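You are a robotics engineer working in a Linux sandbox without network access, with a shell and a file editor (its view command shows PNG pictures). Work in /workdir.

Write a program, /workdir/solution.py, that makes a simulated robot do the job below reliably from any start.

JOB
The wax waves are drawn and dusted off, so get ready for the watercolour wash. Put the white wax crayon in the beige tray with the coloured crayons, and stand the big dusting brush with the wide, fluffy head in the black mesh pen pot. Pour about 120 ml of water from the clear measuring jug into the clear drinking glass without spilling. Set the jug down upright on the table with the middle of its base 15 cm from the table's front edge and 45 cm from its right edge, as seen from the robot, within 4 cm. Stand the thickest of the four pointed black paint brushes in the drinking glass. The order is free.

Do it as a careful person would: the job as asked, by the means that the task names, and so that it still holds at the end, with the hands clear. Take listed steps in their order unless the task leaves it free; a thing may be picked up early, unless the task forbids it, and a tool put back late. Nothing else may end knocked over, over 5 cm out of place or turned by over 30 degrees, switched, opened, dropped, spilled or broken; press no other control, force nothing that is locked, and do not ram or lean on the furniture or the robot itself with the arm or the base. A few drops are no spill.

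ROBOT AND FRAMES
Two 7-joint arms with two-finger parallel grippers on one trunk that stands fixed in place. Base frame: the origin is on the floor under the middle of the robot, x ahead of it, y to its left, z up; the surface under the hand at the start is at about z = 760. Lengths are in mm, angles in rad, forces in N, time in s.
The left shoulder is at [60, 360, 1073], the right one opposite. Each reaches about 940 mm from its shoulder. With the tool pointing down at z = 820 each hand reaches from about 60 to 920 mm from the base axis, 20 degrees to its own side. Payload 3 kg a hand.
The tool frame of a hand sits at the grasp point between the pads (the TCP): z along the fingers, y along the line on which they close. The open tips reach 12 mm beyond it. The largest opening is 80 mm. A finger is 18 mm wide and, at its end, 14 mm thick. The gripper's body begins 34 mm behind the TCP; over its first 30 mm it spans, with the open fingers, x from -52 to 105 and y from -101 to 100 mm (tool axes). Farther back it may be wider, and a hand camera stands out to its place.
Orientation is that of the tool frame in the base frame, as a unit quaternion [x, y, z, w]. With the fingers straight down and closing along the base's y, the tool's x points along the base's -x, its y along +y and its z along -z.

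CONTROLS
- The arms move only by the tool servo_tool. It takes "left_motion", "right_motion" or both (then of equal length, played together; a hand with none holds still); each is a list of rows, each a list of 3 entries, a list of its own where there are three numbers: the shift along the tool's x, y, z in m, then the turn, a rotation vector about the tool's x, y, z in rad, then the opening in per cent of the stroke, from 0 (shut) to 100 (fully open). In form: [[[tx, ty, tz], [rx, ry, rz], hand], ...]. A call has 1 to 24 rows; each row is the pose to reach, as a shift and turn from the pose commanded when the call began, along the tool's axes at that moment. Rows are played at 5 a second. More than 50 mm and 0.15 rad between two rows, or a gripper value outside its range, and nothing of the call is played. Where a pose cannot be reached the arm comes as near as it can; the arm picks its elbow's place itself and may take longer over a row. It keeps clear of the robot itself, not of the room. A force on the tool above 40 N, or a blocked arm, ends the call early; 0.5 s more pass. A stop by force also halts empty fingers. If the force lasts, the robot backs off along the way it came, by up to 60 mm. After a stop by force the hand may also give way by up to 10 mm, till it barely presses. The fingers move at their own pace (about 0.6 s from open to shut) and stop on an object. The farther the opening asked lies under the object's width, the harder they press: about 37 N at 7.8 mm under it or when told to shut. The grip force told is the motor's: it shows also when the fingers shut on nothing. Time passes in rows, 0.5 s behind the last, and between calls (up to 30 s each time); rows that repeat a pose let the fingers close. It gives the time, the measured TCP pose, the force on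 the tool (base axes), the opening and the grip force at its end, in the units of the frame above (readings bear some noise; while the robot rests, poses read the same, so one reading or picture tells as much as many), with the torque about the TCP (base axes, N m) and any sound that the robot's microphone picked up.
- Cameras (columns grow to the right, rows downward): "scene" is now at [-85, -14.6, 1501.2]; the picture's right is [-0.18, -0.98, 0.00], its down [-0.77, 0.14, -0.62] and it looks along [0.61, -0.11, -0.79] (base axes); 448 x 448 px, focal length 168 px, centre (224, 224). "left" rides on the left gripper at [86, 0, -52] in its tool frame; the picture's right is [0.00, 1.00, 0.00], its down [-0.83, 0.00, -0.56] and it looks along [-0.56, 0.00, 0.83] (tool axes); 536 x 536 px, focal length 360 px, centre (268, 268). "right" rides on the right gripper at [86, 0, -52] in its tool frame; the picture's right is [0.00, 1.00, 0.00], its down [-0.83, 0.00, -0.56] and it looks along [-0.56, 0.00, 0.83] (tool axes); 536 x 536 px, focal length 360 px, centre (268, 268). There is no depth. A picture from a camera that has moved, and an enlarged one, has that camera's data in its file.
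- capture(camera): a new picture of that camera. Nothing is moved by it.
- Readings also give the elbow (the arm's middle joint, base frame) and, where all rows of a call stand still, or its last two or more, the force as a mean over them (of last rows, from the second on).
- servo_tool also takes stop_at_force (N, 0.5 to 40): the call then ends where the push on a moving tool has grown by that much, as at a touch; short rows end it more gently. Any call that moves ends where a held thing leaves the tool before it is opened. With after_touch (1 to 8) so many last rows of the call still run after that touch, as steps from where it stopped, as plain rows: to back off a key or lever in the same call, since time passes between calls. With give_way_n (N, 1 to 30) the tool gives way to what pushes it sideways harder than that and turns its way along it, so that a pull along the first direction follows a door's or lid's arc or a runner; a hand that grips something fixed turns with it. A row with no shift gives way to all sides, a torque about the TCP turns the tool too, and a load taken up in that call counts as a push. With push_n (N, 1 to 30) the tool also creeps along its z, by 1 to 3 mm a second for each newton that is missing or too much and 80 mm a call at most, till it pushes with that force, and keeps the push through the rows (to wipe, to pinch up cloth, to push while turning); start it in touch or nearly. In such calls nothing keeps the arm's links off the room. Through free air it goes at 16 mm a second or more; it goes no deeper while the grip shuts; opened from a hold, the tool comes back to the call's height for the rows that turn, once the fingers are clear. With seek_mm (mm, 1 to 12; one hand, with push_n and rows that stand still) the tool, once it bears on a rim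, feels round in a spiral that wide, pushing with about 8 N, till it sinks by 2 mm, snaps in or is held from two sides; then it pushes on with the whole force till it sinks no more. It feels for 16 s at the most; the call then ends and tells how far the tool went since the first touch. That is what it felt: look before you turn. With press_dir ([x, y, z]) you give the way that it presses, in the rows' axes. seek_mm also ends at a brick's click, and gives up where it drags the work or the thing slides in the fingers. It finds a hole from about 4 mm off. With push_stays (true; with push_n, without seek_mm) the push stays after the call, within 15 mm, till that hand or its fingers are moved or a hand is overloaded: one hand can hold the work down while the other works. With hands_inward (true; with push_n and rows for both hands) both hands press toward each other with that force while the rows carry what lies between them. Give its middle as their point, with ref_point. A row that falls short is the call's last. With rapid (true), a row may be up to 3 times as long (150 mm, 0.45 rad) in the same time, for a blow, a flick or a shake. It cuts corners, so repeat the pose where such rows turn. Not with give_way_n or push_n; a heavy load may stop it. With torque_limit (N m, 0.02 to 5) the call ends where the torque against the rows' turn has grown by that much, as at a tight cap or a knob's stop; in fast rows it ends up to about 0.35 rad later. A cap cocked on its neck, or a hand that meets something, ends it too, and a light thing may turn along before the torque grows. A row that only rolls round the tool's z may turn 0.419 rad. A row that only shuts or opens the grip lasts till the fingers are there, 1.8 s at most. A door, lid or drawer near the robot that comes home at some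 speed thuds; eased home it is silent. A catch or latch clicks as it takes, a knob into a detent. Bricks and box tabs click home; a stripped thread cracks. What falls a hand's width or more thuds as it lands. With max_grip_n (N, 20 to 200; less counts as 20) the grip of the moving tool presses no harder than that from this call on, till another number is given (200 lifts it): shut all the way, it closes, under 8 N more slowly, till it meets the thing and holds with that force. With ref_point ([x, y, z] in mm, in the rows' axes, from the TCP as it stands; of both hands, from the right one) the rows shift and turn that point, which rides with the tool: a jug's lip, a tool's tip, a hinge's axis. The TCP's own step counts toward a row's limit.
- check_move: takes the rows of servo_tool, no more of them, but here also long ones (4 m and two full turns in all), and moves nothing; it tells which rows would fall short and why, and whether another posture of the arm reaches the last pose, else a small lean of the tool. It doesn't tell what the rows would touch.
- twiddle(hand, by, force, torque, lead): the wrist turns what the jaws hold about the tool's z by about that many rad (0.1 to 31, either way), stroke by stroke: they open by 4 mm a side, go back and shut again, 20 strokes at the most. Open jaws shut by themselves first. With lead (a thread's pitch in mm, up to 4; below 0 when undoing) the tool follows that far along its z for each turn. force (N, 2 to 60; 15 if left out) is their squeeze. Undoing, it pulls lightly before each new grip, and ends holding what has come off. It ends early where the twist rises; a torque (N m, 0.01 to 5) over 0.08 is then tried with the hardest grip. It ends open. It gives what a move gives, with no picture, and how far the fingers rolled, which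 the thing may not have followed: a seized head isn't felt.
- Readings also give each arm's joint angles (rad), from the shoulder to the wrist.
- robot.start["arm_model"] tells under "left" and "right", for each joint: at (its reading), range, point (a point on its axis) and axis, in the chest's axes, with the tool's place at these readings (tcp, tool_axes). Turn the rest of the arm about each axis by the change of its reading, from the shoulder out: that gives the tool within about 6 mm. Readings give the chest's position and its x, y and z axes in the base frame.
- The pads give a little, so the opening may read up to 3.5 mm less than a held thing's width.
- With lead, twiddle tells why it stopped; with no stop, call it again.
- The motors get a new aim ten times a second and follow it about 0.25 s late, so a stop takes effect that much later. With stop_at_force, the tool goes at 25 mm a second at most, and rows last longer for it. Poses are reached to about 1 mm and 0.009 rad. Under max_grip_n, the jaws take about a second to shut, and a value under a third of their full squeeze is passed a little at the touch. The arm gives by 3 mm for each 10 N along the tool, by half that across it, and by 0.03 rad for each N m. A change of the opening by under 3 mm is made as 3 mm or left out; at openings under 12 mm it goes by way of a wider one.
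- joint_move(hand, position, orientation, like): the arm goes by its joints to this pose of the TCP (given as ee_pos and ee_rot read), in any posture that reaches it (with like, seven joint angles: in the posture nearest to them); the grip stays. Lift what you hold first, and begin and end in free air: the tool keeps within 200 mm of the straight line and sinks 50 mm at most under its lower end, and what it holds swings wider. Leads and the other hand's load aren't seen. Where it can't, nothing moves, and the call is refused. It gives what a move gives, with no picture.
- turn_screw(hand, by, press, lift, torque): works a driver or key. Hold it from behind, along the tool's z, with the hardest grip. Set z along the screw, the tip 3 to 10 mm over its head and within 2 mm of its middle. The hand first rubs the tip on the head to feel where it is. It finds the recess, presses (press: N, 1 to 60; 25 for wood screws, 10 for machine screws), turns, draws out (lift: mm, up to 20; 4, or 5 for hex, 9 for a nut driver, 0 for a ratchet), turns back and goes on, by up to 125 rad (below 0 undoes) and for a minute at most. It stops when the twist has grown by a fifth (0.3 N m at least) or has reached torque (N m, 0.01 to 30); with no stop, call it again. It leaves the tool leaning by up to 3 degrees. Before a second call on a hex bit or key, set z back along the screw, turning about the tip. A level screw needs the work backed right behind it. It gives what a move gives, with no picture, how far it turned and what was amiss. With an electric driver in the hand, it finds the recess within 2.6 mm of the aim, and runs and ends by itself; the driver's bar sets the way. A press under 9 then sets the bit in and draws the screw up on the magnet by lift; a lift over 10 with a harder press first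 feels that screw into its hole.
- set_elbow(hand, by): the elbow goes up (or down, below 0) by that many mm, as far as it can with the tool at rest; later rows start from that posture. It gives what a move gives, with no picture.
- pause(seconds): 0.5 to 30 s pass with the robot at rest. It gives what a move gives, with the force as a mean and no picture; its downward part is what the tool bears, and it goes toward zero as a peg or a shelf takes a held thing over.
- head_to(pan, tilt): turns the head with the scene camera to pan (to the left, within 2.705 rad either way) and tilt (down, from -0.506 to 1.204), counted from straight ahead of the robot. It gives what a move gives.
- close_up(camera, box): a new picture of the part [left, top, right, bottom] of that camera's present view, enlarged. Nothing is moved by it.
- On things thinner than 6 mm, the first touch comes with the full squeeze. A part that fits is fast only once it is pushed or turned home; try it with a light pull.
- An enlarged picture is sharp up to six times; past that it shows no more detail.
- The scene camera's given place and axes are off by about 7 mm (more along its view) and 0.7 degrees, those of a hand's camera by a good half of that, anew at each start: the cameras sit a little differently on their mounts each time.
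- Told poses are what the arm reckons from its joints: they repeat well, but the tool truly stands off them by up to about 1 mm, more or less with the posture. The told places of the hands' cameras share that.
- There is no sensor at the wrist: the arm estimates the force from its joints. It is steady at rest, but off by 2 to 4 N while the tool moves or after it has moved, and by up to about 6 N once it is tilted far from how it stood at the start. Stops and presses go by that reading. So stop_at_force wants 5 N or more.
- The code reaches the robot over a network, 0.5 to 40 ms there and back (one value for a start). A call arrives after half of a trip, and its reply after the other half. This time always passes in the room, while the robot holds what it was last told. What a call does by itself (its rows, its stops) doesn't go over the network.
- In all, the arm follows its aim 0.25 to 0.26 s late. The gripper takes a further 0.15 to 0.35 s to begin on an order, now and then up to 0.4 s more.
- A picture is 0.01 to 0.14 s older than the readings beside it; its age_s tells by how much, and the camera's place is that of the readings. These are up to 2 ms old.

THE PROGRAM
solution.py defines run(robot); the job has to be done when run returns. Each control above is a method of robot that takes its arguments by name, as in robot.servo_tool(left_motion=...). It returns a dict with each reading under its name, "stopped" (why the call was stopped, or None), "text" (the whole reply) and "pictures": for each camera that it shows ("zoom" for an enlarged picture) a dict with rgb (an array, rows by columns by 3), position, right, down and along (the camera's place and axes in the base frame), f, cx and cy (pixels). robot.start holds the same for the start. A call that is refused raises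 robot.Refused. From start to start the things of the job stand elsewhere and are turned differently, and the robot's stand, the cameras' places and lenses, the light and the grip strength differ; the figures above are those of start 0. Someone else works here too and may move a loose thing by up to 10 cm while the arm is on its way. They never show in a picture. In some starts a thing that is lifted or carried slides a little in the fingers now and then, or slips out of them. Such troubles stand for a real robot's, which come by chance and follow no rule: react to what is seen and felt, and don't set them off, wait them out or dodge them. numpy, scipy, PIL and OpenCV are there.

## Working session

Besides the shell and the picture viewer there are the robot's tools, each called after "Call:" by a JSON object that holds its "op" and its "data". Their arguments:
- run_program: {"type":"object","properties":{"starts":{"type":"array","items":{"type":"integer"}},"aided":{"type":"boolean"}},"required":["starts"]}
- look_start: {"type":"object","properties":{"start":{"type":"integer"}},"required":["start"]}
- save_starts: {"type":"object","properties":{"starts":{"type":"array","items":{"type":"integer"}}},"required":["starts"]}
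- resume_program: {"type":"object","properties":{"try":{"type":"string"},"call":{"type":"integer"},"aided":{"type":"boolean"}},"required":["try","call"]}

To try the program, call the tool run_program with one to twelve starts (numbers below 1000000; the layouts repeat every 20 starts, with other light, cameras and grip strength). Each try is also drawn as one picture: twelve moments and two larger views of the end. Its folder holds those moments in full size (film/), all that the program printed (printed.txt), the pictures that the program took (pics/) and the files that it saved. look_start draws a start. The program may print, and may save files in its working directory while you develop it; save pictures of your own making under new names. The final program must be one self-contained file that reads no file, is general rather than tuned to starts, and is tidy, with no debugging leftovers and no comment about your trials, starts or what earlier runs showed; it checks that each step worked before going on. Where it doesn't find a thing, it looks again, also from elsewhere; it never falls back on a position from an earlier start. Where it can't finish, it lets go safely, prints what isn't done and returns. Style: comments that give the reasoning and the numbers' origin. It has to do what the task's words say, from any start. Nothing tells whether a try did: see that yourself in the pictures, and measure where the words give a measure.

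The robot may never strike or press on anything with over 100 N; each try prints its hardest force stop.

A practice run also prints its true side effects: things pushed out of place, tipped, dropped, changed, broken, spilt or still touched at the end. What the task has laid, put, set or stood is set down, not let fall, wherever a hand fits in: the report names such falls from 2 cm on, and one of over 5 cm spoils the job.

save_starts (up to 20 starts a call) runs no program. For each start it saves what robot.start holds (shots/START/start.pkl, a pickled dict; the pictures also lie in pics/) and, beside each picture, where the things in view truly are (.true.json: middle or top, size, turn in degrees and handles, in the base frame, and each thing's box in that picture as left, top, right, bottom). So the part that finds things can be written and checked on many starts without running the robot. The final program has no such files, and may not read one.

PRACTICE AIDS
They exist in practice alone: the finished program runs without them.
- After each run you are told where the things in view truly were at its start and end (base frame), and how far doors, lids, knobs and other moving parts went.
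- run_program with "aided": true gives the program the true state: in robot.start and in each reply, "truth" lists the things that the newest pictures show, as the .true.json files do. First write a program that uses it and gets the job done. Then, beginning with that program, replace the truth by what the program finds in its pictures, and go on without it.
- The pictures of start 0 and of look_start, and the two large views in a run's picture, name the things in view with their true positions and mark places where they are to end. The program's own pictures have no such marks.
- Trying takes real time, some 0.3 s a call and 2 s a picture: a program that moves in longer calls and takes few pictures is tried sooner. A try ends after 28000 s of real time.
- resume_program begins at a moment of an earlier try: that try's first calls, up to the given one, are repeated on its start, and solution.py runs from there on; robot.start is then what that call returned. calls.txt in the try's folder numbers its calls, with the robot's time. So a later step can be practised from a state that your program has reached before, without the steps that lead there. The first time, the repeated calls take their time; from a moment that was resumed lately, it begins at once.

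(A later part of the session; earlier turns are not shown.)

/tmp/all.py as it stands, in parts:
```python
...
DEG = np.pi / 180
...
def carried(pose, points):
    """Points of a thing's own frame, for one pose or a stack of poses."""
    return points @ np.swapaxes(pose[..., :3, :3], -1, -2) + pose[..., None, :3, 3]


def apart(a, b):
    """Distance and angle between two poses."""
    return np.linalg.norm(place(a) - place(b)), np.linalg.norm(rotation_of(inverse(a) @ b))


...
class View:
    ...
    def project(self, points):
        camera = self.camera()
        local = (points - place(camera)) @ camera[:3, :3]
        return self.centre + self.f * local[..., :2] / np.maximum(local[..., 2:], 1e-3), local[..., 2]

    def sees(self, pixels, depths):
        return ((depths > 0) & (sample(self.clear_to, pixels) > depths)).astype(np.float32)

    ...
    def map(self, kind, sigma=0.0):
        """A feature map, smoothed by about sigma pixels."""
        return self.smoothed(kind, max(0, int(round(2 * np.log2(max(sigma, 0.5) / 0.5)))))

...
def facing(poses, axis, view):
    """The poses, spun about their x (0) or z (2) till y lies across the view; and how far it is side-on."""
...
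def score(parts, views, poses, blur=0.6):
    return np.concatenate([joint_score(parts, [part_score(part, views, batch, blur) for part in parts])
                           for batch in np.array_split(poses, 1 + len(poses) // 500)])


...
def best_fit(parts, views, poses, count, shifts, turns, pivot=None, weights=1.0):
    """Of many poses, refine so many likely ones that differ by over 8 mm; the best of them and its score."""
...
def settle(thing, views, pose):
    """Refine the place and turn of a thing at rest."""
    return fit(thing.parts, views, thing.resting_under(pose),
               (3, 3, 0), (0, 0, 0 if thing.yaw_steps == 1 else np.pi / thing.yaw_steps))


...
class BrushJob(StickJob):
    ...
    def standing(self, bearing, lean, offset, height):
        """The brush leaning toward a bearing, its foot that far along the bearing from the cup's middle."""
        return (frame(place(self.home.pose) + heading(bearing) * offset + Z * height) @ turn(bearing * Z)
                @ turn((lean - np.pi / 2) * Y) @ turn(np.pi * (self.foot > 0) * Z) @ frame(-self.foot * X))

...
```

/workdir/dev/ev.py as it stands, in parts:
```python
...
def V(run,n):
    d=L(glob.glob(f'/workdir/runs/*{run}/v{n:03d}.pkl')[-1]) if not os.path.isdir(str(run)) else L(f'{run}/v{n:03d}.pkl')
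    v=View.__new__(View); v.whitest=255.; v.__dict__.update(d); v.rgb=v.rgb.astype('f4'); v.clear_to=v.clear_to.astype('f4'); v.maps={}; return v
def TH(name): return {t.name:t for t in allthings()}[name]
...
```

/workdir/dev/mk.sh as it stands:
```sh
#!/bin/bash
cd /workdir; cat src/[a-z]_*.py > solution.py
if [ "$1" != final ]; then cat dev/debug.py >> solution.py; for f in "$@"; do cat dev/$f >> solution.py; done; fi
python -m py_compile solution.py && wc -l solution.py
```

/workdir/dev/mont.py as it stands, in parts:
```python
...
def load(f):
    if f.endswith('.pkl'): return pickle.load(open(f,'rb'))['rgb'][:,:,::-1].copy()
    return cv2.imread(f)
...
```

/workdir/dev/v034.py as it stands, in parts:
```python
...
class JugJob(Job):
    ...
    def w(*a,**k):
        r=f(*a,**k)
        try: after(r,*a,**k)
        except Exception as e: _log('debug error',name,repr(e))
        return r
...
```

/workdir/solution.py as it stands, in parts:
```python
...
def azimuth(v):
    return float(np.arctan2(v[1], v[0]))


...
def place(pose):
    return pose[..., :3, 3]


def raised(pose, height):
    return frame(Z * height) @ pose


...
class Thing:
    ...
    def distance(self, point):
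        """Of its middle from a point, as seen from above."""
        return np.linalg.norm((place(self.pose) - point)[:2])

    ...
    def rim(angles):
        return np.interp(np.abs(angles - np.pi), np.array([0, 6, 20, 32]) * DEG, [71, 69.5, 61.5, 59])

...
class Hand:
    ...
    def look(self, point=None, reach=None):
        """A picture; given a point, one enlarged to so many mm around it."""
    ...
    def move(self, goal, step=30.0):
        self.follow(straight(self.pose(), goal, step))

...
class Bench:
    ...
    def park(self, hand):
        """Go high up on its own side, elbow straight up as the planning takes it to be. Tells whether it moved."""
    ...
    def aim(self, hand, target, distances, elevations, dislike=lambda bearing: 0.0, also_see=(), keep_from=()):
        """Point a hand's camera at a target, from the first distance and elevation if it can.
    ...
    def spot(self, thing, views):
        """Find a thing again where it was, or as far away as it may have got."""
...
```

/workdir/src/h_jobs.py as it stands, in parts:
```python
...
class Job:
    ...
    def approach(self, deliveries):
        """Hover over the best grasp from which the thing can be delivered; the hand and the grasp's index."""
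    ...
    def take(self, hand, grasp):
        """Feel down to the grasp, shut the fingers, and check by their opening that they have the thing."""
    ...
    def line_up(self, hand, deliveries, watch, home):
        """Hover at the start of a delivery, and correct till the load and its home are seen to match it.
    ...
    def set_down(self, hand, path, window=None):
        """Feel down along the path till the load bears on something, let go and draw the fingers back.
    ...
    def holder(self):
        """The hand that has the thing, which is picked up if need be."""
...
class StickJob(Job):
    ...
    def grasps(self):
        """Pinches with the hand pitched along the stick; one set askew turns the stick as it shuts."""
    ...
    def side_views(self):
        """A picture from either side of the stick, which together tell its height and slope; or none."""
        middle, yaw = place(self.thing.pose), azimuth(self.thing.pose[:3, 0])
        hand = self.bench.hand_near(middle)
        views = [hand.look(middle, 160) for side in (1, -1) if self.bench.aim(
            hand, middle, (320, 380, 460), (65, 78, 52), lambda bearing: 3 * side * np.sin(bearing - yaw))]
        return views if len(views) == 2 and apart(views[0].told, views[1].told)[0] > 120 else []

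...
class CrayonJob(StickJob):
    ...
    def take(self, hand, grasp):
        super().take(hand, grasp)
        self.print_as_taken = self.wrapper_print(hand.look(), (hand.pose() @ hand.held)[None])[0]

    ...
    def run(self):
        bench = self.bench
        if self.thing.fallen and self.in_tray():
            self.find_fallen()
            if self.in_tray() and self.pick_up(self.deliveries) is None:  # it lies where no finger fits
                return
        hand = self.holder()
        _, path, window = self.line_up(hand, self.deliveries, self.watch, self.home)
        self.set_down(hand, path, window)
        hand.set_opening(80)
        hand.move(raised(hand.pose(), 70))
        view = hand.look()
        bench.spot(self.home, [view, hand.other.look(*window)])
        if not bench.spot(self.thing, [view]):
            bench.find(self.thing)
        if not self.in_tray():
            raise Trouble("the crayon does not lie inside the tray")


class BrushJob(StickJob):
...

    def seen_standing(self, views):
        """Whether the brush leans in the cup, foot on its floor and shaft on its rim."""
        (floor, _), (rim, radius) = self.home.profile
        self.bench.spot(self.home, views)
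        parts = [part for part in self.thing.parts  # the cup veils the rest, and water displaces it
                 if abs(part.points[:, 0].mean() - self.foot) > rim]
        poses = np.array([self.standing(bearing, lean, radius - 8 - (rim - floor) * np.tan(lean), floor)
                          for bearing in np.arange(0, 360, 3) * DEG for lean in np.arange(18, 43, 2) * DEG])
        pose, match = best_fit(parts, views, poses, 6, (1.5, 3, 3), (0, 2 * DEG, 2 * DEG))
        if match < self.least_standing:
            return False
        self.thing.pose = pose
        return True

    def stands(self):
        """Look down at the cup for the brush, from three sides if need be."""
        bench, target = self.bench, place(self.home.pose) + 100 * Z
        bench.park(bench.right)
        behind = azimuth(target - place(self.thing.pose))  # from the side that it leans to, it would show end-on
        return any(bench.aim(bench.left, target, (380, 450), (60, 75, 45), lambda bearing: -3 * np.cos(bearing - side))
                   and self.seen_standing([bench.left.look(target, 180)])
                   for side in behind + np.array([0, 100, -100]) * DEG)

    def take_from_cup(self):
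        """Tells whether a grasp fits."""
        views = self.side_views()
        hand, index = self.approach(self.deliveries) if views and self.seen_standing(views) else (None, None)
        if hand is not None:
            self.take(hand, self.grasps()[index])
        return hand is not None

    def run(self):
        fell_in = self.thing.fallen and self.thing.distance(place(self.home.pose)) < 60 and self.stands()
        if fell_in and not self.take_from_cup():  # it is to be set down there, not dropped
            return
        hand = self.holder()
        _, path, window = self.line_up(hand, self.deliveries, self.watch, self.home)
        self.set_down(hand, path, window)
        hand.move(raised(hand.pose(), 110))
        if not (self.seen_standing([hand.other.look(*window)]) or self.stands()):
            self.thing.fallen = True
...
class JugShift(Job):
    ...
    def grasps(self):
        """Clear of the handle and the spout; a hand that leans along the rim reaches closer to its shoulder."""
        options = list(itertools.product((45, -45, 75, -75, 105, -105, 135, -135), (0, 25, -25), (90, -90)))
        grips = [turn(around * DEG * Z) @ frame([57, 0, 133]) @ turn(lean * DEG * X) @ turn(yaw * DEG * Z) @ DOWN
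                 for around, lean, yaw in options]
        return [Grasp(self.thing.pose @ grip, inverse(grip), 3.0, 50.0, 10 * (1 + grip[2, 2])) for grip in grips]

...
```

View /tmp/m.png

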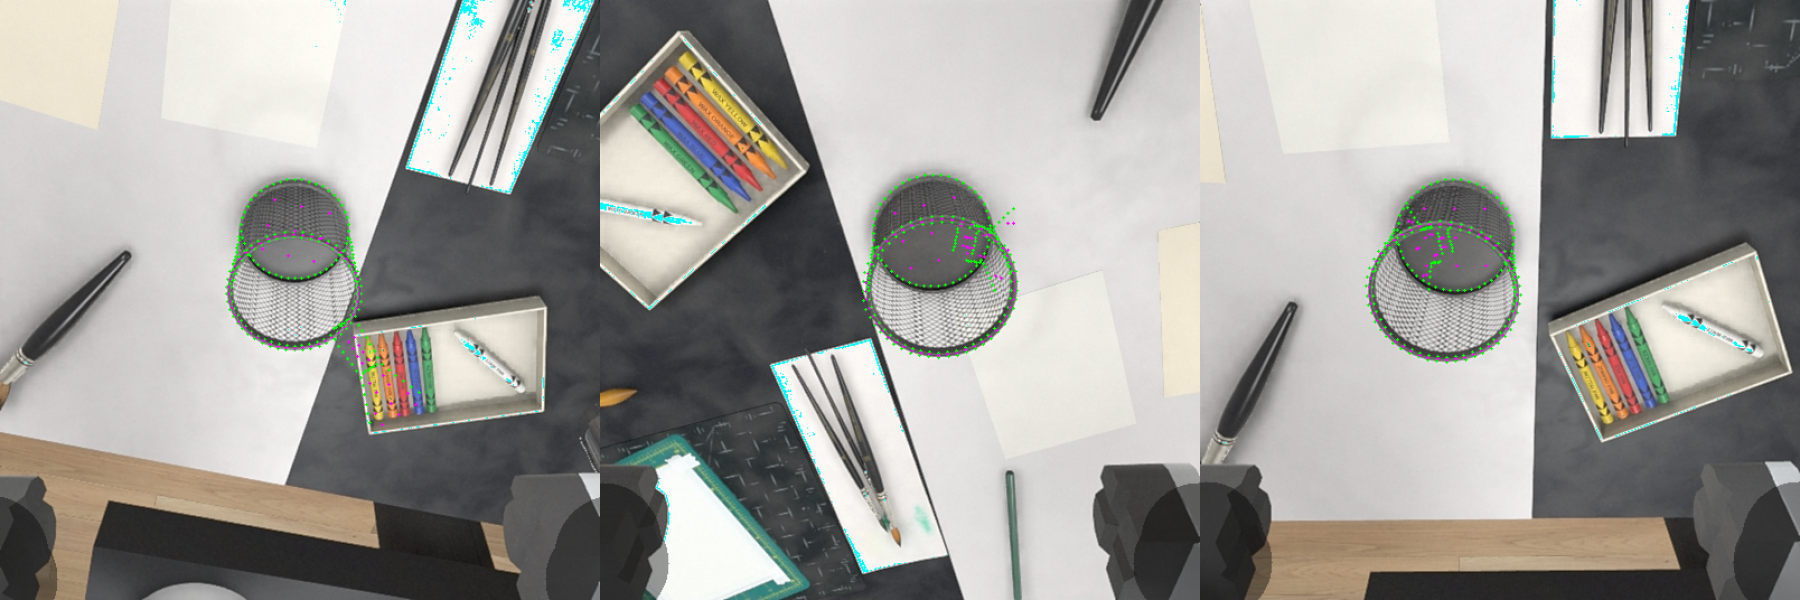

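```bash
cut -c1-80 /tmp/st.txt | paste - - | head -100
```

```text
024_start200 standing 26 True 0.7 (571.8,389.7,849.2 y178 t56)	024_start200 standing 56 True 1.05 (401.6,76.2,855.1 y-21 t48)
024_start201 standing 23 True 0.71 (558.8,350.0,848.6 y26 t58)	024_start201 standing 50 True 1.05 (352.1,225.1,857.5 y-10 t51)
024_start202 standing 20 True 0.69 (569.0,342.0,849.4 y166 t57)	024_start202 standing 45 True 1.05 (318.4,76.3,858.3 y9 t51)
024_start203 standing 31 True 0.55 (505.7,259.0,843.8 y160 t60)	024_start203 standing 61 True 1.03 (445.1,-32.6,858.0 y-25 t50)
024_start204 standing 20 True 0.69 (454.4,400.6,848.2 y178 t59)	024_start204 standing 48 True 1.03 (228.3,-126.9,857.5 y21 t51)
024_start205 standing 21 True 0.66 (581.7,249.0,847.4 y153 t54)	024_start205 standing 58 True 1.04 (449.7,-19.9,854.9 y8 t48)
024_start206 standing 20 True 0.78 (518.8,287.7,849.5 y-176 t56)	024_start206 standing 48 True 1.05 (455.3,-65.4,854.6 y-16 t49)
024_start207 standing 20 True 0.77 (507.0,432.7,848.9 y175 t57)	024_start207 standing 50 True 1.04 (407.5,73.0,861.2 y12 t52)
025_start208 standing 20 True 0.63 (515.8,337.0,848.7 y-173 t57)	025_start208 standing 51 True 1.04 (395.6,-75.4,857.7 y-9 t51)
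025_start209 standing 20 True 0.66 (509.1,353.2,853.1 y167 t57)	025_start209 standing 46 True 1.05 (373.4,64.7,864.1 y-3 t53)
025_start210 standing 23 True 0.6 (569.3,387.2,851.6 y170 t58)	025_start210 standing 53 True 0.96 (535.6,129.6,863.6 y80 t54)
025_start211 standing 20 True 0.54 (615.8,318.2,847.7 y160 t60)	025_start211 standing 50 True 1.04 (449.7,-17.2,855.4 y-29 t49)
025_start212 standing 20 True 0.77 (569.9,440.4,848.8 y-178 t58)	025_start212 standing 51 True 1.05 (418.6,135.6,858.4 y-33 t50)
025_start213 standing 20 True 0.76 (507.8,367.7,851.8 y177 t58)	025_start213 standing 58 True 1.05 (410.5,-24.5,858.5 y-27 t50)
025_start214 standing 20 True 0.85 (622.0,440.4,849.3 y-173 t57)	025_start214 standing 53 True 1.04 (371.1,165.1,854.4 y-15 t49)
025_start215 standing 21 True 0.84 (486.5,310.1,848.9 y104 t58)	025_start215 standing 51 True 1.04 (284.2,-49.9,857.5 y11 t51)
027_start12 standing 58 True 1.02 (428.7,90.4,858.3 y47 t51)	027_start12 standing 71 True 0.87 (569.0,447.2,855.2 y167 t60)
027_start14 standing 56 True 1.03 (447.6,131.8,860.8 y13 t52)	027_start16 standing 33 True 0.58 (561.0,255.8,846.9 y159 t60)
027_start16 standing 48 True 1.03 (421.6,-68.4,854.2 y-16 t49)	027_start17 standing 42 True 0.69 (567.2,325.9,848.2 y167 t58)
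027_start17 standing 60 True 1.04 (490.6,-96.3,859.9 y-1 t53)	027_start4 standing 39 True 0.81 (453.6,399.9,848.9 y179 t58)
027_start4 standing 49 True 1.04 (228.4,-131.3,860.8 y28 t52)	027_start5 standing 36 True 0.68 (566.4,245.3,849.1 y166 t60)
027_start5 standing 48 True 1.05 (446.8,-7.8,857.6 y-7 t51)	028_start216 standing 27 False 0.38 (550.1,261.7,770.0 y165 t3)
028_start216 standing 28 False 0.38 (550.1,261.7,770.0 y165 t3)	028_start216 standing 29 False 0.38 (550.1,261.7,770.0 y165 t3)
028_start216 standing 78 True 1.02 (421.4,-66.4,854.3 y-16 t50)	028_start216 standing 96 True 0.96 (605.7,265.5,848.2 y33 t58)
028_start217 standing 20 True 0.64 (569.3,329.3,849.1 y166 t57)	028_start217 standing 51 True 1.05 (491.4,-89.2,855.0 y-19 t49)
028_start218 standing 20 True 0.57 (561.3,328.7,851.4 y167 t56)	028_start218 standing 52 True 1.02 (435.7,13.7,860.5 y-1 t52)
028_start219 standing 20 True 0.67 (557.5,373.3,849.3 y178 t58)	028_start219 standing 81 True 1.03 (433.9,46.6,864.5 y2 t54)
028_start220 standing 20 True 0.6 (570.1,387.7,848.9 y179 t57)	028_start220 standing 50 True 1.05 (400.0,72.1,858.5 y-15 t50)
028_start221 standing 20 True 0.96 (555.8,345.2,848.5 y29 t58)	028_start221 standing 54 True 1.05 (355.5,229.5,854.7 y-19 t48)
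028_start222 standing 20 True 0.73 (569.9,346.0,851.1 y163 t58)	028_start222 standing 48 True 1.05 (318.2,78.9,860.7 y13 t52)
028_start223 standing 24 True 0.57 (503.6,257.4,847.0 y166 t60)	028_start223 standing 58 True 1.05 (441.8,-43.2,858.3 y-12 t50)
029_start1 standing [11] True 0.85 (559.4,352.2,841.6 y31 t51)	029_start1 standing [12, 13] True 0.7 (557.7,354.1,846.1 y29 t59)
029_start1 standing [17] True 0.7 (553.8,355.3,847.6 y45 t57)	029_start1 standing [46] True 1.02 (351.6,214.1,867.5 y6 t58)
029_start1 standing [47, 48] True 0.9 (352.8,215.2,862.7 y6 t54)	029_start1 standing [52] True 1.05 (353.3,235.7,861.0 y-20 t52)
029_start12 standing [11] True 0.87 (566.6,441.8,854.1 y176 t68)	029_start12 standing [12, 13] True 0.86 (570.0,441.7,847.9 y179 t57)
029_start12 standing [17] True 0.75 (570.6,447.1,851.1 y153 t58)	029_start12 standing [48] True 1.02 (416.2,132.9,865.4 y-25 t56)
029_start12 standing [49, 50] True 0.94 (419.0,131.3,856.6 y-24 t52)	029_start12 standing [54] True 1.02 (417.9,133.0,860.9 y-29 t52)
029_start13 standing [11] True 0.83 (506.5,364.2,845.8 y-177 t56)	029_start13 standing [12, 13] True 0.72 (508.8,365.3,848.5 y-176 t58)
029_start13 standing [17] True 0.55 (510.6,366.2,849.2 y175 t57)	029_start13 standing [50] True 0.96 (412.8,-17.0,863.4 y-26 t54)
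029_start13 standing [51, 52] True 0.93 (417.0,-19.1,860.7 y-26 t54)	029_start13 standing [56] True 1.05 (412.9,-27.5,858.1 y-27 t50)
029_start17 standing [11] True 0.85 (566.8,328.3,845.8 y173 t56)	029_start17 standing [12, 13] True 0.75 (568.8,328.7,848.5 y173 t57)
029_start17 standing [17] False 0.5 (575.7,329.1,853.5 y165 t68)	029_start17 standing [18] True 0.83 (566.5,329.2,845.9 y168 t55)
029_start17 standing [55] True 0.99 (487.0,-88.2,867.0 y-8 t58)	029_start17 standing [56, 57] True 0.9 (491.5,-88.0,858.3 y-7 t53)
029_start17 standing [62] True 1.03 (494.1,-82.8,854.4 y-26 t49)	029_start19 standing [11] True 0.98 (557.4,379.6,845.8 y-178 t56)
029_start19 standing [12, 13] True 0.79 (558.7,379.6,848.3 y-179 t57)	029_start19 standing [17] True 0.62 (561.8,390.8,849.0 y149 t57)
029_start19 standing [50] True 0.96 (436.4,55.4,866.0 y-8 t55)	029_start19 standing [51, 52] True 0.9 (438.6,54.7,860.0 y-7 t52)
029_start19 standing [57] True 0.99 (437.7,48.7,855.4 y6 t48)	029_start3 standing [11] True 0.83 (506.1,259.4,847.4 y166 t59)
029_start3 standing [12, 13] True 0.75 (508.0,259.9,847.8 y166 t57)	029_start3 standing [17] True 0.6 (503.0,258.1,846.7 y168 t60)
029_start3 standing [48] True 0.99 (445.6,-49.5,858.4 y6 t50)	029_start3 standing [49, 50] True 0.95 (441.8,-50.2,860.0 y6 t53)
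029_start3 standing [54] True 1.05 (443.8,-33.7,858.1 y-26 t50)	029_start7 standing [11] True 0.99 (508.4,437.2,848.1 y174 t58)
029_start7 standing [12, 13] True 0.83 (509.3,436.7,847.9 y174 t57)	029_start7 standing [15] True 0.97 (507.8,436.2,846.0 y176 t56)
029_start7 standing [16, 17] True 0.82 (509.7,436.4,847.5 y176 t57)	029_start7 standing [21] True 0.72 (507.8,436.2,851.4 y167 t58)
029_start7 standing [52] True 1.0 (397.2,47.7,865.2 y12 t56)	029_start7 standing [53, 54] True 0.97 (396.4,48.0,862.5 y12 t53)
029_start7 standing [58] True 1.05 (396.9,67.0,855.4 y-16 t49)	030_start224 standing [19] True 0.91 (452.8,401.1,847.8 y-179 t58)
030_start224 standing [20, 21] True 0.83 (454.3,401.0,846.9 y180 t58)	030_start224 standing [25] True 0.55 (455.9,399.5,846.6 y172 t58)
030_start224 standing [59] True 1.01 (225.3,-126.1,858.5 y15 t50)	030_start225 standing [20] True 0.55 (565.4,241.2,847.4 y164 t60)
030_start225 standing [53] True 1.03 (447.2,-8.3,854.7 y-19 t49)	030_start226 standing [22] False 0.38 (481.4,284.6,770.0 y-134 t3)
030_start226 standing [23] False 0.38 (481.4,284.6,770.0 y-134 t3)	030_start226 standing [24] False 0.38 (481.4,284.6,770.0 y-134 t3)
030_start226 standing [40] True 0.74 (521.3,296.8,849.5 y161 t58)	030_start226 standing [77] True 1.04 (457.9,-57.1,858.3 y-24 t50)
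030_start228 standing [20] True 0.74 (513.7,333.9,849.6 y-177 t58)	030_start228 standing [67] True 1.02 (393.7,-73.1,857.7 y-12 t50)
030_start229 standing [20] True 0.58 (509.4,355.5,851.3 y162 t57)	030_start229 standing [52] True 1.05 (375.0,73.9,858.3 y-18 t50)
030_start230 standing [21] True 0.8 (574.9,398.4,843.7 y150 t54)	030_start230 standing [54] True 0.96 (551.7,134.2,860.3 y109 t52)
030_start231 standing [22] True 0.66 (623.2,313.4,846.6 y176 t57)	030_start231 standing [64] True 0.97 (440.1,-109.2,855.4 y63 t49)
030_start234 standing [20] True 0.76 (620.7,433.4,848.2 y-166 t58)	030_start234 standing [51] True 1.02 (367.3,157.7,860.6 y-2 t52)
031_start227 standing [22] True 0.57 (508.5,435.7,849.2 y179 t57)	031_start227 standing [66] True 1.05 (371.7,131.1,858.4 y-18 t50)
031_start232 standing [20] True 0.56 (566.9,438.8,848.9 y178 t58)	031_start232 standing [59] True 1.05 (414.9,129.5,861.7 y-24 t52)
031_start233 standing [20] True 0.66 (512.1,370.1,850.2 y174 t56)	031_start233 standing [51] True 1.05 (412.9,-26.6,858.4 y-26 t50)
031_start235 standing [20] True 0.9 (485.5,311.7,850.7 y103 t59)	031_start235 standing [57] True 1.05 (282.0,-54.4,860.7 y19 t53)
031_start236 standing [20] True 0.66 (574.7,263.1,842.3 y143 t51)	031_start236 standing [49] True 1.03 (421.8,-67.1,854.5 y-16 t49)
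031_start237 standing [20] True 0.82 (571.2,328.5,847.1 y164 t57)	031_start237 standing [53] True 1.02 (493.0,-90.7,854.4 y-19 t49)
031_start238 standing [20] True 0.62 (574.0,331.8,834.2 y119 t48)	031_start238 standing [55] True 1.04 (439.0,17.8,854.5 y-16 t50)
031_start239 standing [20] True 0.83 (557.9,380.7,849.1 y179 t58)	031_start239 standing [55] True 1.05 (435.4,57.7,861.5 y-12 t51)
031_start244 standing [20] True 0.68 (453.7,395.5,851.1 y-173 t59)	031_start244 standing [51] True 1.03 (230.6,-131.0,857.9 y21 t51)
031_start248 standing [20] True 0.58 (515.1,335.7,850.6 y-172 t58)	031_start248 standing [53] True 1.04 (395.5,-74.6,857.5 y-9 t51)
032_start240 standing [20] True 0.73 (571.6,388.1,847.5 y173 t56)	032_start240 standing [56] True 1.04 (401.5,73.9,854.5 y-20 t48)
032_start241 standing [20] True 0.95 (556.4,348.7,849.8 y21 t59)	032_start241 standing [52] True 1.05 (351.4,232.4,855.2 y-16 t49)
032_start242 standing [20] True 0.68 (571.4,347.5,851.4 y165 t58)	032_start242 standing [53] True 1.05 (318.4,76.0,861.0 y12 t52)
032_start243 standing [70] True 1.04 (442.6,-39.2,854.6 y-16 t49)	032_start245 standing [32] True 0.57 (566.5,245.6,846.5 y164 t60)
032_start245 standing [65] True 1.04 (444.5,-4.3,857.7 y-15 t50)	032_start246 standing [20] True 0.79 (519.4,290.0,849.2 y180 t57)
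032_start247 standing [20] True 0.67 (506.9,432.4,851.5 y-176 t56)	032_start247 standing [51] True 1.04 (406.6,80.2,860.1 y-1 t52)
032_start249 standing [20] True 0.53 (510.9,355.3,851.6 y165 t57)	032_start249 standing [52] True 1.05 (374.3,68.4,861.3 y-9 t52)
032_start250 standing [21] True 0.63 (578.0,399.3,842.3 y146 t52)	032_start250 standing [54] True 0.96 (552.7,134.5,860.2 y108 t53)
032_start251 standing [20] True 0.69 (618.1,320.1,848.6 y166 t60)	032_start251 standing [50] True 1.05 (451.7,-10.4,858.4 y-30 t50)
032_start254 standing [20] True 0.92 (659.3,456.3,846.1 y34 t55)	032_start254 standing [50] True 1.05 (374.2,171.5,855.3 y-24 t48)
032_start255 standing [20] True 0.96 (487.8,310.7,848.8 y103 t57)	032_start255 standing [51] True 1.02 (283.4,-51.0,857.9 y12 t51)
033_start219 standing [19] True 0.97 (556.8,375.5,845.6 y-168 t56)	033_start219 standing [20, 21] True 0.78 (559.1,376.6,847.4 y-167 t57)
033_start219 standing [25] True 0.77 (559.7,388.5,848.7 y149 t58)	033_start219 standing [56] True 1.05 (436.3,58.2,858.4 y-15 t50)
033_start224 standing [20] True 0.74 (453.8,398.6,848.3 y178 t59)	033_start224 standing [52] True 1.0 (227.7,-128.2,857.8 y18 t50)
033_start243 standing [30] True 0.57 (505.4,259.0,846.1 y167 t61)	033_start243 standing [63] True 1.03 (445.2,-31.4,858.3 y-27 t49)
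033_start246 standing [20] True 0.79 (518.2,288.7,849.0 y180 t57)	033_start246 standing [52] True 1.05 (452.8,-65.8,858.0 y-10 t51)
034_start252 standing [20] True 0.7 (567.1,437.3,850.3 y-177 t58)	034_start252 standing [58] True 1.05 (416.2,131.5,861.5 y-23 t51)
034_start253 standing [20] True 0.7 (510.6,366.1,849.2 y178 t57)	034_start253 standing [55] True 1.04 (413.5,-28.0,858.4 y-26 t50)
034_start256 standing [20] True 0.69 (577.8,265.1,837.7 y135 t47)	034_start256 standing [54] True 1.0 (419.9,-67.4,854.6 y-16 t49)
034_start257 standing [20] True 0.78 (569.3,330.0,848.7 y166 t58)	034_start257 standing [56] True 1.05 (491.4,-89.1,854.6 y-18 t49)
034_start258 standing [20] True 0.65 (566.8,327.9,847.6 y159 t56)	034_start258 standing [63] True 0.99 (440.2,15.3,857.4 y-9 t51)
034_start259 standing [20] True 0.84 (558.0,375.8,848.9 y179 t59)	034_start259 standing [51] True 1.04 (437.5,60.1,858.2 y-18 t50)
034_start263 standing [20] True 0.59 (515.5,257.4,847.0 y157 t54)	034_start263 standing [53] True 1.05 (439.0,-45.4,861.2 y-6 t52)
034_start266 standing [20] True 0.84 (522.5,291.0,846.6 y177 t57)	034_start266 standing [51] True 1.04 (457.1,-63.6,854.7 y-17 t49)
```

```bash
cd /workdir/dev; cat > st2.py <<'E'
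from ev import *
from multiprocessing import Pool
def one(d):
    out=[]
    try: w=V(d,9)
    except Exception: return out
    for cls,home,thing in ((DusterJob,'pen pot','dusting brush'),(PaintBrushJob,'glass','thick paint brush')):
        if w.poses[home] is None: continue
        for n in range(7):
            v=V(d,n); pot=TH(home); pot.pose=w.poses[home]
            if v.sees(*v.project(carried(pot.pose,pot.parts[0].points)[None])).mean()<.9: continue
            pot.pose,m=settle(pot,[v],pot.pose)
            job=cls.__new__(cls); job.thing=TH(thing); job.home=pot
            (floor,_),(rim,radius)=pot.profile
            parts=[p for p in job.thing.parts if abs(p.points[:,0].mean()-job.foot)>rim]
            poses=np.array([job.standing(b,l,radius-8-(rim-floor)*np.tan(l),floor) for b in np.arange(0,360,3)*DEG for l in np.arange(18,43,2)*DEG])
            poses=poses[facing(poses,0,v)[1]>.99]
            pose,match=best_fit(parts,[v],poses,6,(1.5,3,3),(0,2*DEG,2*DEG))
            out.append((thing,round(match,2),d[-12:],n))
    return out
if __name__=='__main__':
    ds=sorted(glob.glob('/workdir/runs/03[124]_*'))+sorted(glob.glob('/workdir/runs/02[45]_*'))
    with Pool(3) as p: r=sum(p.map(one,ds),[])
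    for t in ('dusting brush','thick paint brush'):
        x=sorted([a[1:] for a in r if a[0]==t],reverse=True); print(t,len(x),x[:14])
E
time OMP_NUM_THREADS=1 timeout 550 python st2.py; nproc
```

```text
dusting brush 63 [(0.52, '034_start256', 5), (0.52, '031_start236', 5), (0.51, '024_start205', 5), (0.49, '034_start256', 0), (0.49, '032_start245', 5), (0.48, '034_start252', 0), (0.47, '032_start245', 0), (0.47, '031_start232', 0), (0.46, '031_start236', 0), (0.46, '025_start215', 5), (0.45, '034_start256', 4), (0.45, '032_start255', 5), (0.45, '031_start236', 4), (0.45, '024_start206', 5)]
thick paint brush 141 [(0.9, '025_start211', 5), (0.89, '031_start248', 5), (0.88, '025_start213', 5), (0.87, '025_start209', 5), (0.84, '034_start253', 5), (0.83, '034_start259', 5), (0.83, '034_start256', 5), (0.83, '034_start253', 2), (0.82, '031_start233', 5), (0.82, '024_start202', 5), (0.81, '034_start257', 5), (0.81, '031_start238', 5), (0.81, '031_start232', 5), (0.81, '025_start208', 5)]
2
real	1m41.792s
user	2m55.386s
sys	0m1.898s
```

```bash
cd /workdir; cat runs/039_start294/printed.txt; grep -n "" runs/039_start294/calls.txt | sed -n 100,150p | cut -c1-100; ls runs/039_start294/pics/*.png | xargs -n1 basename | tr '\n' ' '
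```

```text
Trouble: the jug slipped out of the fingers.
Trouble: the fingers did not get the jug.
Trouble: the jug is nowhere to be seen.
Trouble: the thick paint brush slipped out of the fingers.
Trouble: the jug is nowhere to be seen.
Not done: pour the water and set the jug down at its place.
100:100 211.5 s capture
101:101 212.3 s servo_tool
102:102 216.3 s servo_tool
103:103 218.4 s servo_tool
104:104 218.4 s capture
105:105 221.3 s servo_tool
106:106 223.8 s servo_tool
107:107 224.1 s check_move
108:108 227.4 s servo_tool
109:109 227.8 s check_move
110:110 230.0 s servo_tool
111:111 230.0 s check_move
112:112 235.3 s servo_tool
113:113 236.3 s servo_tool
114:114 236.6 s check_move
115:115 241.3 s servo_tool
116:116 241.3 s close_up
117:117 241.9 s check_move
118:118 247.7 s servo_tool
119:119 250.8 s servo_tool
120:120 250.8 s close_up
121:121 251.3 s check_move
122:122 256.6 s servo_tool
123:123 259.0 s servo_tool
124:124 261.1 s joint_move
125:125 263.5 s servo_tool
126:126 263.5 s check_move
127:127 268.9 s servo_tool
128:128 269.7 s servo_tool
129:129 269.8 s check_move
130:130 273.1 s servo_tool
131:131 273.2 s capture
132:132 274.4 s capture
133:133 274.6 s check_move
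134:134 280.0 s servo_tool
135:135 280.7 s servo_tool
136:136 281.1 s check_move
137:137 283.8 s servo_tool
138:138 283.8 s close_up
139:139 284.9 s check_move
140:140 290.2 s servo_tool
141:141 291.6 s servo_tool
142:142 291.6 s close_up
143:143 292.8 s check_move
144:144 298.1 s servo_tool
145:145 302.6 s servo_tool
146:146 302.6 s close_up
147:147 303.9 s check_move
148:148 307.9 s servo_tool
149:149 307.9 s check_move
150:150 310.8 s servo_tool
```

```bash
cd /workdir/dev; cat > st3.py <<'E'
from ev import *
import re
from multiprocessing import Pool
K={'d':(DusterJob,'pen pot','dusting brush'),'b':(PaintBrushJob,'glass','thick paint brush')}
def test(k,vs,hp):
    cls,home,thing=K[k]; pot=TH(home); pot.pose,m=settle(pot,vs,hp)
    job=cls.__new__(cls); job.thing=TH(thing); job.home=pot
    (floor,_),(rim,radius)=pot.profile
    parts=[p for p in job.thing.parts if abs(p.points[:,0].mean()-job.foot)>rim]
    poses=np.array([job.standing(b,l,radius-8-(rim-floor)*np.tan(l),floor) for b in np.arange(0,360,3)*DEG for l in np.arange(18,43,2)*DEG])
    pose,match=best_fit(parts,vs,poses,6,(1.5,3,3),(0,2*DEG,2*DEG))
    return round(min(float(score(parts,[v],pose[None])[0]) for v in vs),2),round(match,2)
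def neg(d):
    out=[]
    try: w=V(d,9)
    except Exception: return out
    vs=[V(d,n) for n in range(7)]; mounts={}
    for n in range(7,24):
        u=V(d,n); mounts[u.cam]=u.mount
    for v in vs: v.mount=mounts.get(v.cam,v.mount)
    for k in K:
        hp=w.poses[K[k][1]]
        ok=[v for v in vs if v.sees(*v.project(carried(hp,TH(K[k][1]).parts[0].points)[None])).mean()>.9]
        for v in ok:
            if v.n!=5 and vs[5] in ok and apart(v.told,vs[5].told)[0]>(120 if k=='b' else 0): out.append((k,*test(k,[v,vs[5]],hp),d[-12:],v.n))
    return out
if __name__=='__main__':
    for f in sorted(glob.glob('/workdir/runs/0[23]*/log.txt')):
        for a,b,z in re.findall(r'standing \[(\d+), (\d+)\] True [\d.]+ \([-\d.]+,[-\d.]+,([-\d.]+)',open(f).read()):
            d=f[:-8]; k='d' if float(z)<853 else 'b'; vs=[V(d,int(a)),V(d,int(b))]
            print('true',k,d[-12:],test(k,vs,vs[0].poses[K[k][1]]))
    ds=sorted(glob.glob('/workdir/runs/03[124]_*'))+sorted(glob.glob('/workdir/runs/02[45]_*'))
    with Pool(2) as p: r=sum(p.map(neg,ds),[])
    for t in K:
        x=sorted([a[1:] for a in r if a[0]==t],reverse=True); print(t,len(x),x[:10],'joint max',max(a[1] for a in x))
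E
time OMP_NUM_THREADS=1 timeout 570 python st3.py
```

```text
true d s/029_start1 (0.68, 0.7)
true b s/029_start1 (0.86, 0.9)
true d /029_start12 (0.81, 0.86)
true b /029_start12 (0.92, 0.94)
true d /029_start13 (0.69, 0.72)
true b /029_start13 (0.91, 0.92)
true d /029_start17 (0.69, 0.75)
true b /029_start17 (0.85, 0.9)
true d /029_start19 (0.7, 0.79)
true b /029_start19 (0.87, 0.9)
true d s/029_start3 (0.68, 0.75)
true b s/029_start3 (0.94, 0.95)
true d s/029_start7 (0.83, 0.83)
true d s/029_start7 (0.78, 0.82)
true b s/029_start7 (0.93, 0.97)
true d 030_start224 (0.82, 0.83)
true d 033_start219 (0.74, 0.78)
d 18 [(0.38, 0.46, '031_start236', 4), (0.38, 0.45, '034_start256', 4), (0.38, 0.44, '024_start205', 4), (0.38, 0.43, '034_start256', 6), (0.38, 0.43, '031_start236', 6), (0.38, 0.41, '032_start245', 6), (0.38, 0.41, '024_start205', 6), (0.38, 0.38, '034_start263', 0), (0.38, 0.38, '034_start256', 0), (0.38, 0.38, '032_start246', 0)] joint max 0.46
b 86 [(0.63, 0.72, '032_start249', 1), (0.61, 0.73, '034_start259', 1), (0.6, 0.8, '025_start209', 1), (0.6, 0.7, '025_start209', 4), (0.58, 0.72, '032_start255', 4), (0.58, 0.62, '031_start239', 4), (0.55, 0.76, '031_start235', 4), (0.54, 0.68, '025_start215', 4), (0.53, 0.68, '032_start249', 4), (0.52, 0.82, '025_start213', 2)] joint max 0.86
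real	1m39.699s
user	2m28.988s
sys	0m3.060s
```

```bash
cd /workdir/dev; cat ed.py; cp ../solution.py v039.py; cat > p_stand.py <<'E'
f='/workdir/src/h_jobs.py'; s=open(f).read()
a=s.index('    def seen_standing(self, views):'); b=s.index("        hand = self.holder()\n        _, path, window = self.line_up(hand, self.deliveries, self.watch, self.home)\n        self.set_down(hand, path, window)\n        hand.move(raised(hand.pose(), 110))")
new='''    def seen_standing(self, views):
        """Whether every view shows the brush leaning in the cup, foot on its floor and shaft on its rim."""
        if not views:
            return False
        (floor, _), (rim, radius) = self.home.profile
        self.bench.spot(self.home, views)
        parts = [part for part in self.thing.parts  # the cup veils the rest, and water displaces it
                 if abs(part.points[:, 0].mean() - self.foot) > rim]
        poses = np.array([self.standing(bearing, lean, radius - 8 - (rim - floor) * np.tan(lean), floor)
                          for bearing in np.arange(0, 360, 3) * DEG for lean in np.arange(18, 43, 2) * DEG])
        pose = best_fit(parts, views, poses, 6, (1.5, 3, 3), (0, 2 * DEG, 2 * DEG))[0]
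        if min(score(parts, [view], pose[None])[0] for view in views) < self.least_standing:
            return False
        self.thing.pose = pose
        return True

    def stands(self):
        """Look down at the cup for the brush, from three sides if need be.

        In a single view, crayons or brushes behind the cup may pass for it, so two more views have to agree.
        """
        bench, target, last_seen = self.bench, place(self.home.pose) + 100 * Z, self.thing.pose
        behind = azimuth(target - place(last_seen))  # from the side that it leans to, it would show end-on
        for side in behind + np.array([0, 100, -100]) * DEG:
            bench.park(bench.right)
            if (bench.aim(bench.left, target, (380, 450), (60, 75, 45), lambda bearing: -3 * np.cos(bearing - side))
                    and self.seen_standing([bench.left.look(target, 180)]) and self.seen_standing(self.side_views())):
                return True
        self.thing.pose = last_seen
        return False

    def take_from_cup(self):
        """Tells whether a grasp fits."""
        hand, index = self.approach(self.deliveries)
        if hand is not None:
            self.take(hand, self.grasps()[index])
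        return hand is not None

    def run(self):
        fell_in = self.thing.fallen and self.thing.distance(place(self.home.pose)) < 60 and self.stands()
        if fell_in and not self.take_from_cup():  # it is to be set down there, not dropped
            return
'''
assert 'every view shows' not in s
open(f,'w').write(s[:a]+new+s[b:])
E
python p_stand.py; awk 'length>120' ../src/*.py
cd ..; for d in runs/03[1245]_*; do echo -n "$(basename $d) L$(( ${d##*start} % 20 )): "; grep -E "route|took jug|hold jug|TROUBLE" $d/log.txt | awk '{printf "%s ", ($2=="route"? $3 : ($2=="hold"?"":($2=="took"?"|took":"!")))}' | tr -s ' '; echo; done
```

```text
def sub(f,a,b):
    p='/workdir/src/'+f; s=open(p).read(); assert s.count(a)==1,(f,s.count(a),a[:70]); open(p,'w').write(s.replace(a,b))
def between(f,a,b,new):
    p='/workdir/src/'+f; s=open(p).read(); assert s.count(a)==1,(f,s.count(a),a[:70]); i=s.index(a); j=s.index(b,i+1) if b else len(s); open(p,'w').write(s[:i]+new+s[j:])
031_start227 L7: |took 30.0 0 30.0 0 0 ! 0 ! 0 0 0 ! 
031_start232 L12: |took 30.0 0 30.0 ! 
031_start233 L13: |took 30.0 30.0 
031_start235 L15: |took 30.0 30.0 ! 
031_start236 L16: |took 30.0 30.0 
031_start237 L17: |took 30.0 30.0 
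031_start238 L18: |took 30.0 30.0 
031_start239 L19: |took 30.0 30.0 ! 
031_start244 L4: |took 30.0 30.0 
031_start248 L8: |took 30.0 30.0 ! 
032_start240 L0: |took 30.0 30.0 ! 
032_start241 L1: |took 30.0 30.0 
032_start242 L2: |took 30.0 30.0 
032_start243 L3: |took 30.0 30.0 
032_start245 L5: ! |took 30.0 30.0 0 
032_start246 L6: |took 30.0 30.0 
032_start247 L7: |took 30.0 30.0 
032_start249 L9: |took 30.0 30.0 
032_start250 L10: |took 30.0 30.0 
032_start251 L11: |took 30.0 30.0 
032_start254 L14: |took 30.0 30.0 
032_start255 L15: |took 30.0 30.0 
034_start252 L12: |took 30.0 0 30.0 ! 
034_start253 L13: |took 30.0 ! |took 30.0 30.0 
034_start256 L16: |took 30.0 0 30.0 
034_start257 L17: |took 30.0 30.0 
034_start258 L18: |took 30.0 30.0 ! 
034_start259 L19: |took 30.0 30.0 
034_start263 L3: |took 30.0 30.0 
034_start266 L6: |took 30.0 30.0 
035_start200 L0: 
035_start201 L1: 
035_start202 L2: 
035_start203 L3: 
035_start205 L5: 
035_start210 L10: 
```

```bash
cd /workdir; grep -n -A14 "took jug" runs/032_start254/log.txt | cut -c1-170; grep -E "table (jug|glass)|survey" runs/032_start254/log.txt; for n in 122_left 123_right 127_left 141_zoom 146_zoom 158_left 159_right; do echo $n $(python -c "
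import json;j=json.load(open('runs/039_start294/pics/$n.json'));print({k:j[k] for k in j if k in ('position','along')})"); done; cat dev/x3.py; cat dev/x6.py
```

```text
43:[422|204] took jug right (541.7,-12.7,873.0 y-75 t0) at [ 79.   0. 113.] width 48.6 28.2
44-[422|204] best right None None 0 (542.2,-12.6,887.2 y-75 t1) [ 0.4  0.4  0.3  2.  -0.1  0.7 -1.1]
45-[430|207] route 30.0
46-[447|215] best right 20 (4.6, 0) 6 (543.3,-85.2,903.8 y30 t0) [-0.   0.3  0.5  2.2 -0.2  0.7 -3. ]
47-[459|220] best left 108 (2.4, 0) 26 (421.4,444.4,1043.4 y90 t34) [-0.1 -0.4 -0.4  2.5  0.4  1.2 -2.2]
48-[460|220] spot glass [24] True (404.8,157.7,760.0 y0 t0) same 0.61 other 0.24
49-[461|220] hold jug 24 True 0.64 [-1.9  2.1 -0.1] [-0.3  2.2  2.6] (509.6,-20.2,786.0 y-60 t3)
50-[472|224] hold jug 25 True 0.56 [-2.2  1.2 -0.1] [1.1 2.2 0.4] (497.4,-1.2,802.2 y-60 t12)
51-[480|227] hold jug 26 True 0.64 [-3.8  1.2 -0.2] [-0.3  3.2 -1. ] (486.4,12.6,814.9 y-60 t26)
52-[488|230] hold jug 27 True 0.77 [-3.3 -0.7 -0.2] [-1.   3.   1.6] (469.1,36.0,829.6 y-60 t35)
53-[494|232] hold jug 28 True 0.74 [-2.6 -0.8 -0. ] [-1.1  2.9  2.4] (475.9,35.6,834.6 y-60 t39)
54-[506|234] hold jug 29 True 0.71 [-3.6  0.9  0.1] [-0.5  2.9  0.5] (483.3,31.3,841.6 y-60 t45)
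55-[506|234] level 29 None None
56-[523|235] hold jug 30 True 0.67 [-2.7  0.1 -0.3] [0.8 2.9 2.8] (480.0,25.5,845.3 y-60 t49)
57-[523|235] level 30 None None
[60|26] survey 7 (371.1,-599.5,760.0 y-0 t0)
[89|26] table jug True (617.2,5.7,760.0 y-166 t0) [0.62 0.4  0.36]
[94|26] table glass True (405.4,157.6,760.0 y0 t0) [0.54 0.35 0.32]
122_left {'position': [318.8, 275.4, 1141.6], 'along': [0.4513, -0.4527, -0.769]}
123_right {'position': [558.0, -93.9, 1004.5], 'along': [-0.1285, 0.5488, -0.826]}
127_left {'position': [318.8, 275.7, 1141.6], 'along': [0.4514, -0.4529, -0.7688]}
141_zoom {'position': [568.3, 5.9, 1119.0], 'along': [0.0929, -0.0018, -0.9956]}
146_zoom {'position': [775.2, -41.6, 1061.3], 'along': [-0.556, 0.1475, -0.818]}
158_left {'position': [322.4, 413.3, 1141.5], 'along': [0.3234, -0.5564, -0.7654]}
159_right {'position': [389.1, 203.4, 1005.0], 'along': [0.3958, -0.4, -0.8267]}

def _which(robot):
    for k in range(20):
        s=_pk.load(open(f'/workdir/shots/{k}/start.pkl','rb'))
        if np.allclose(s['left_ee_pos'],robot.start['left_ee_pos'],atol=1.5) and np.allclose(s['right_ee_pos'],robot.start['right_ee_pos'],atol=1.5): return k
def _inject_slips(names,rng,lo=.3,hi=1.):
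    f=Hand.follow; todo=list(names)
    def follow(h,poses,**o):
        if h.load is not None and h.load.name in todo and len(poses)>18:
            todo.remove(h.load.name); r=int(len(poses)*rng.uniform(lo,hi)); f(h,poses[:r])
            _log('INJECT slip',h.load.name,_ps(h.pose()@h.held)); h.asked_opening=h.width+14; f(h,[h.pose()]*5); h.asked_opening=0
            return f(h,[h.pose()]*6) and f(h,poses[r:])
        return f(h,poses,**o)
    Hand.follow=follow
def _inject_shift(names,rng):
    t=Job.take; todo=list(names)
    def take(j,h,g):
        if j.thing.name in todo:
            todo.remove(j.thing.name); s=rng.choice([-1,1])*rng.uniform(25,50); d=frame(j.thing.pose[:3,0]*[1,1,0]*s)
            _log('INJECT shift',j.thing.name,s); j.thing.pose=d@j.thing.pose; g=replace(g,tool=d@g.tool)
        return t(j,h,g)
    Job.take=take
def _x(robot):
    k=_which(robot); rng=np.random.default_rng(k+_SEED); b=Bench(robot); look_round(b,3)
    c,d,j,p=CrayonJob(b,b.crayon,b.tray),DusterJob(b,b.duster,b.pot),JugJob(b),PaintBrushJob(b,b.brush,b.glass); j.poured=120
    jobs=_scenario(k,rng,robot,b,c,d,j,p)
    again=[x for x in jobs if not carry_out(robot,x)]; print('undone',[x.title for x in again if not carry_out(robot,x)])
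    for h in (b.left,b.right): attempt(robot,lambda:b.park(h),2)
_run=_x
_SEED=400
def _inject_into_cup(rng):
    f=Job.set_down; done=[]
    def set_down(j,h,path,window=None):
        if isinstance(j,BrushJob) and window and j not in done:
            done.append(j); s=rng.uniform(0,1.3)
            if s>.3: h.feel_toward(raised(path[1],43*(1.3-s)-10))
            _log('INJECT cup',j.thing.name,_ps(h.pose()@h.held)); h.asked_opening=h.width+30; h.follow([h.pose()]*5); h.move(raised(h.pose(),30)); h.asked_opening=0; h.follow([h.pose()]*6)
        return f(j,h,path,window)
    Job.set_down=set_down
def _scenario(k,rng,robot,b,c,d,j,p):
    j.poured=0.; _inject_into_cup(rng); return [d,j,p]
```

```bash
cd /workdir; cat > solution.py <<'E'
def run(robot):
    s = robot.start
    print({k: s[k] for k in s if k.startswith("right_") or k in ("t", "stopped")})
    print(s["text"][:600])
    robot.close_up(camera="scene", box=[130, 130, 330, 330])
    robot.capture(camera="right")
    r = robot.pause(seconds=1)
    print(r["right_ft_force"], r["right_opening"])
E
```

```text
(no output)
```

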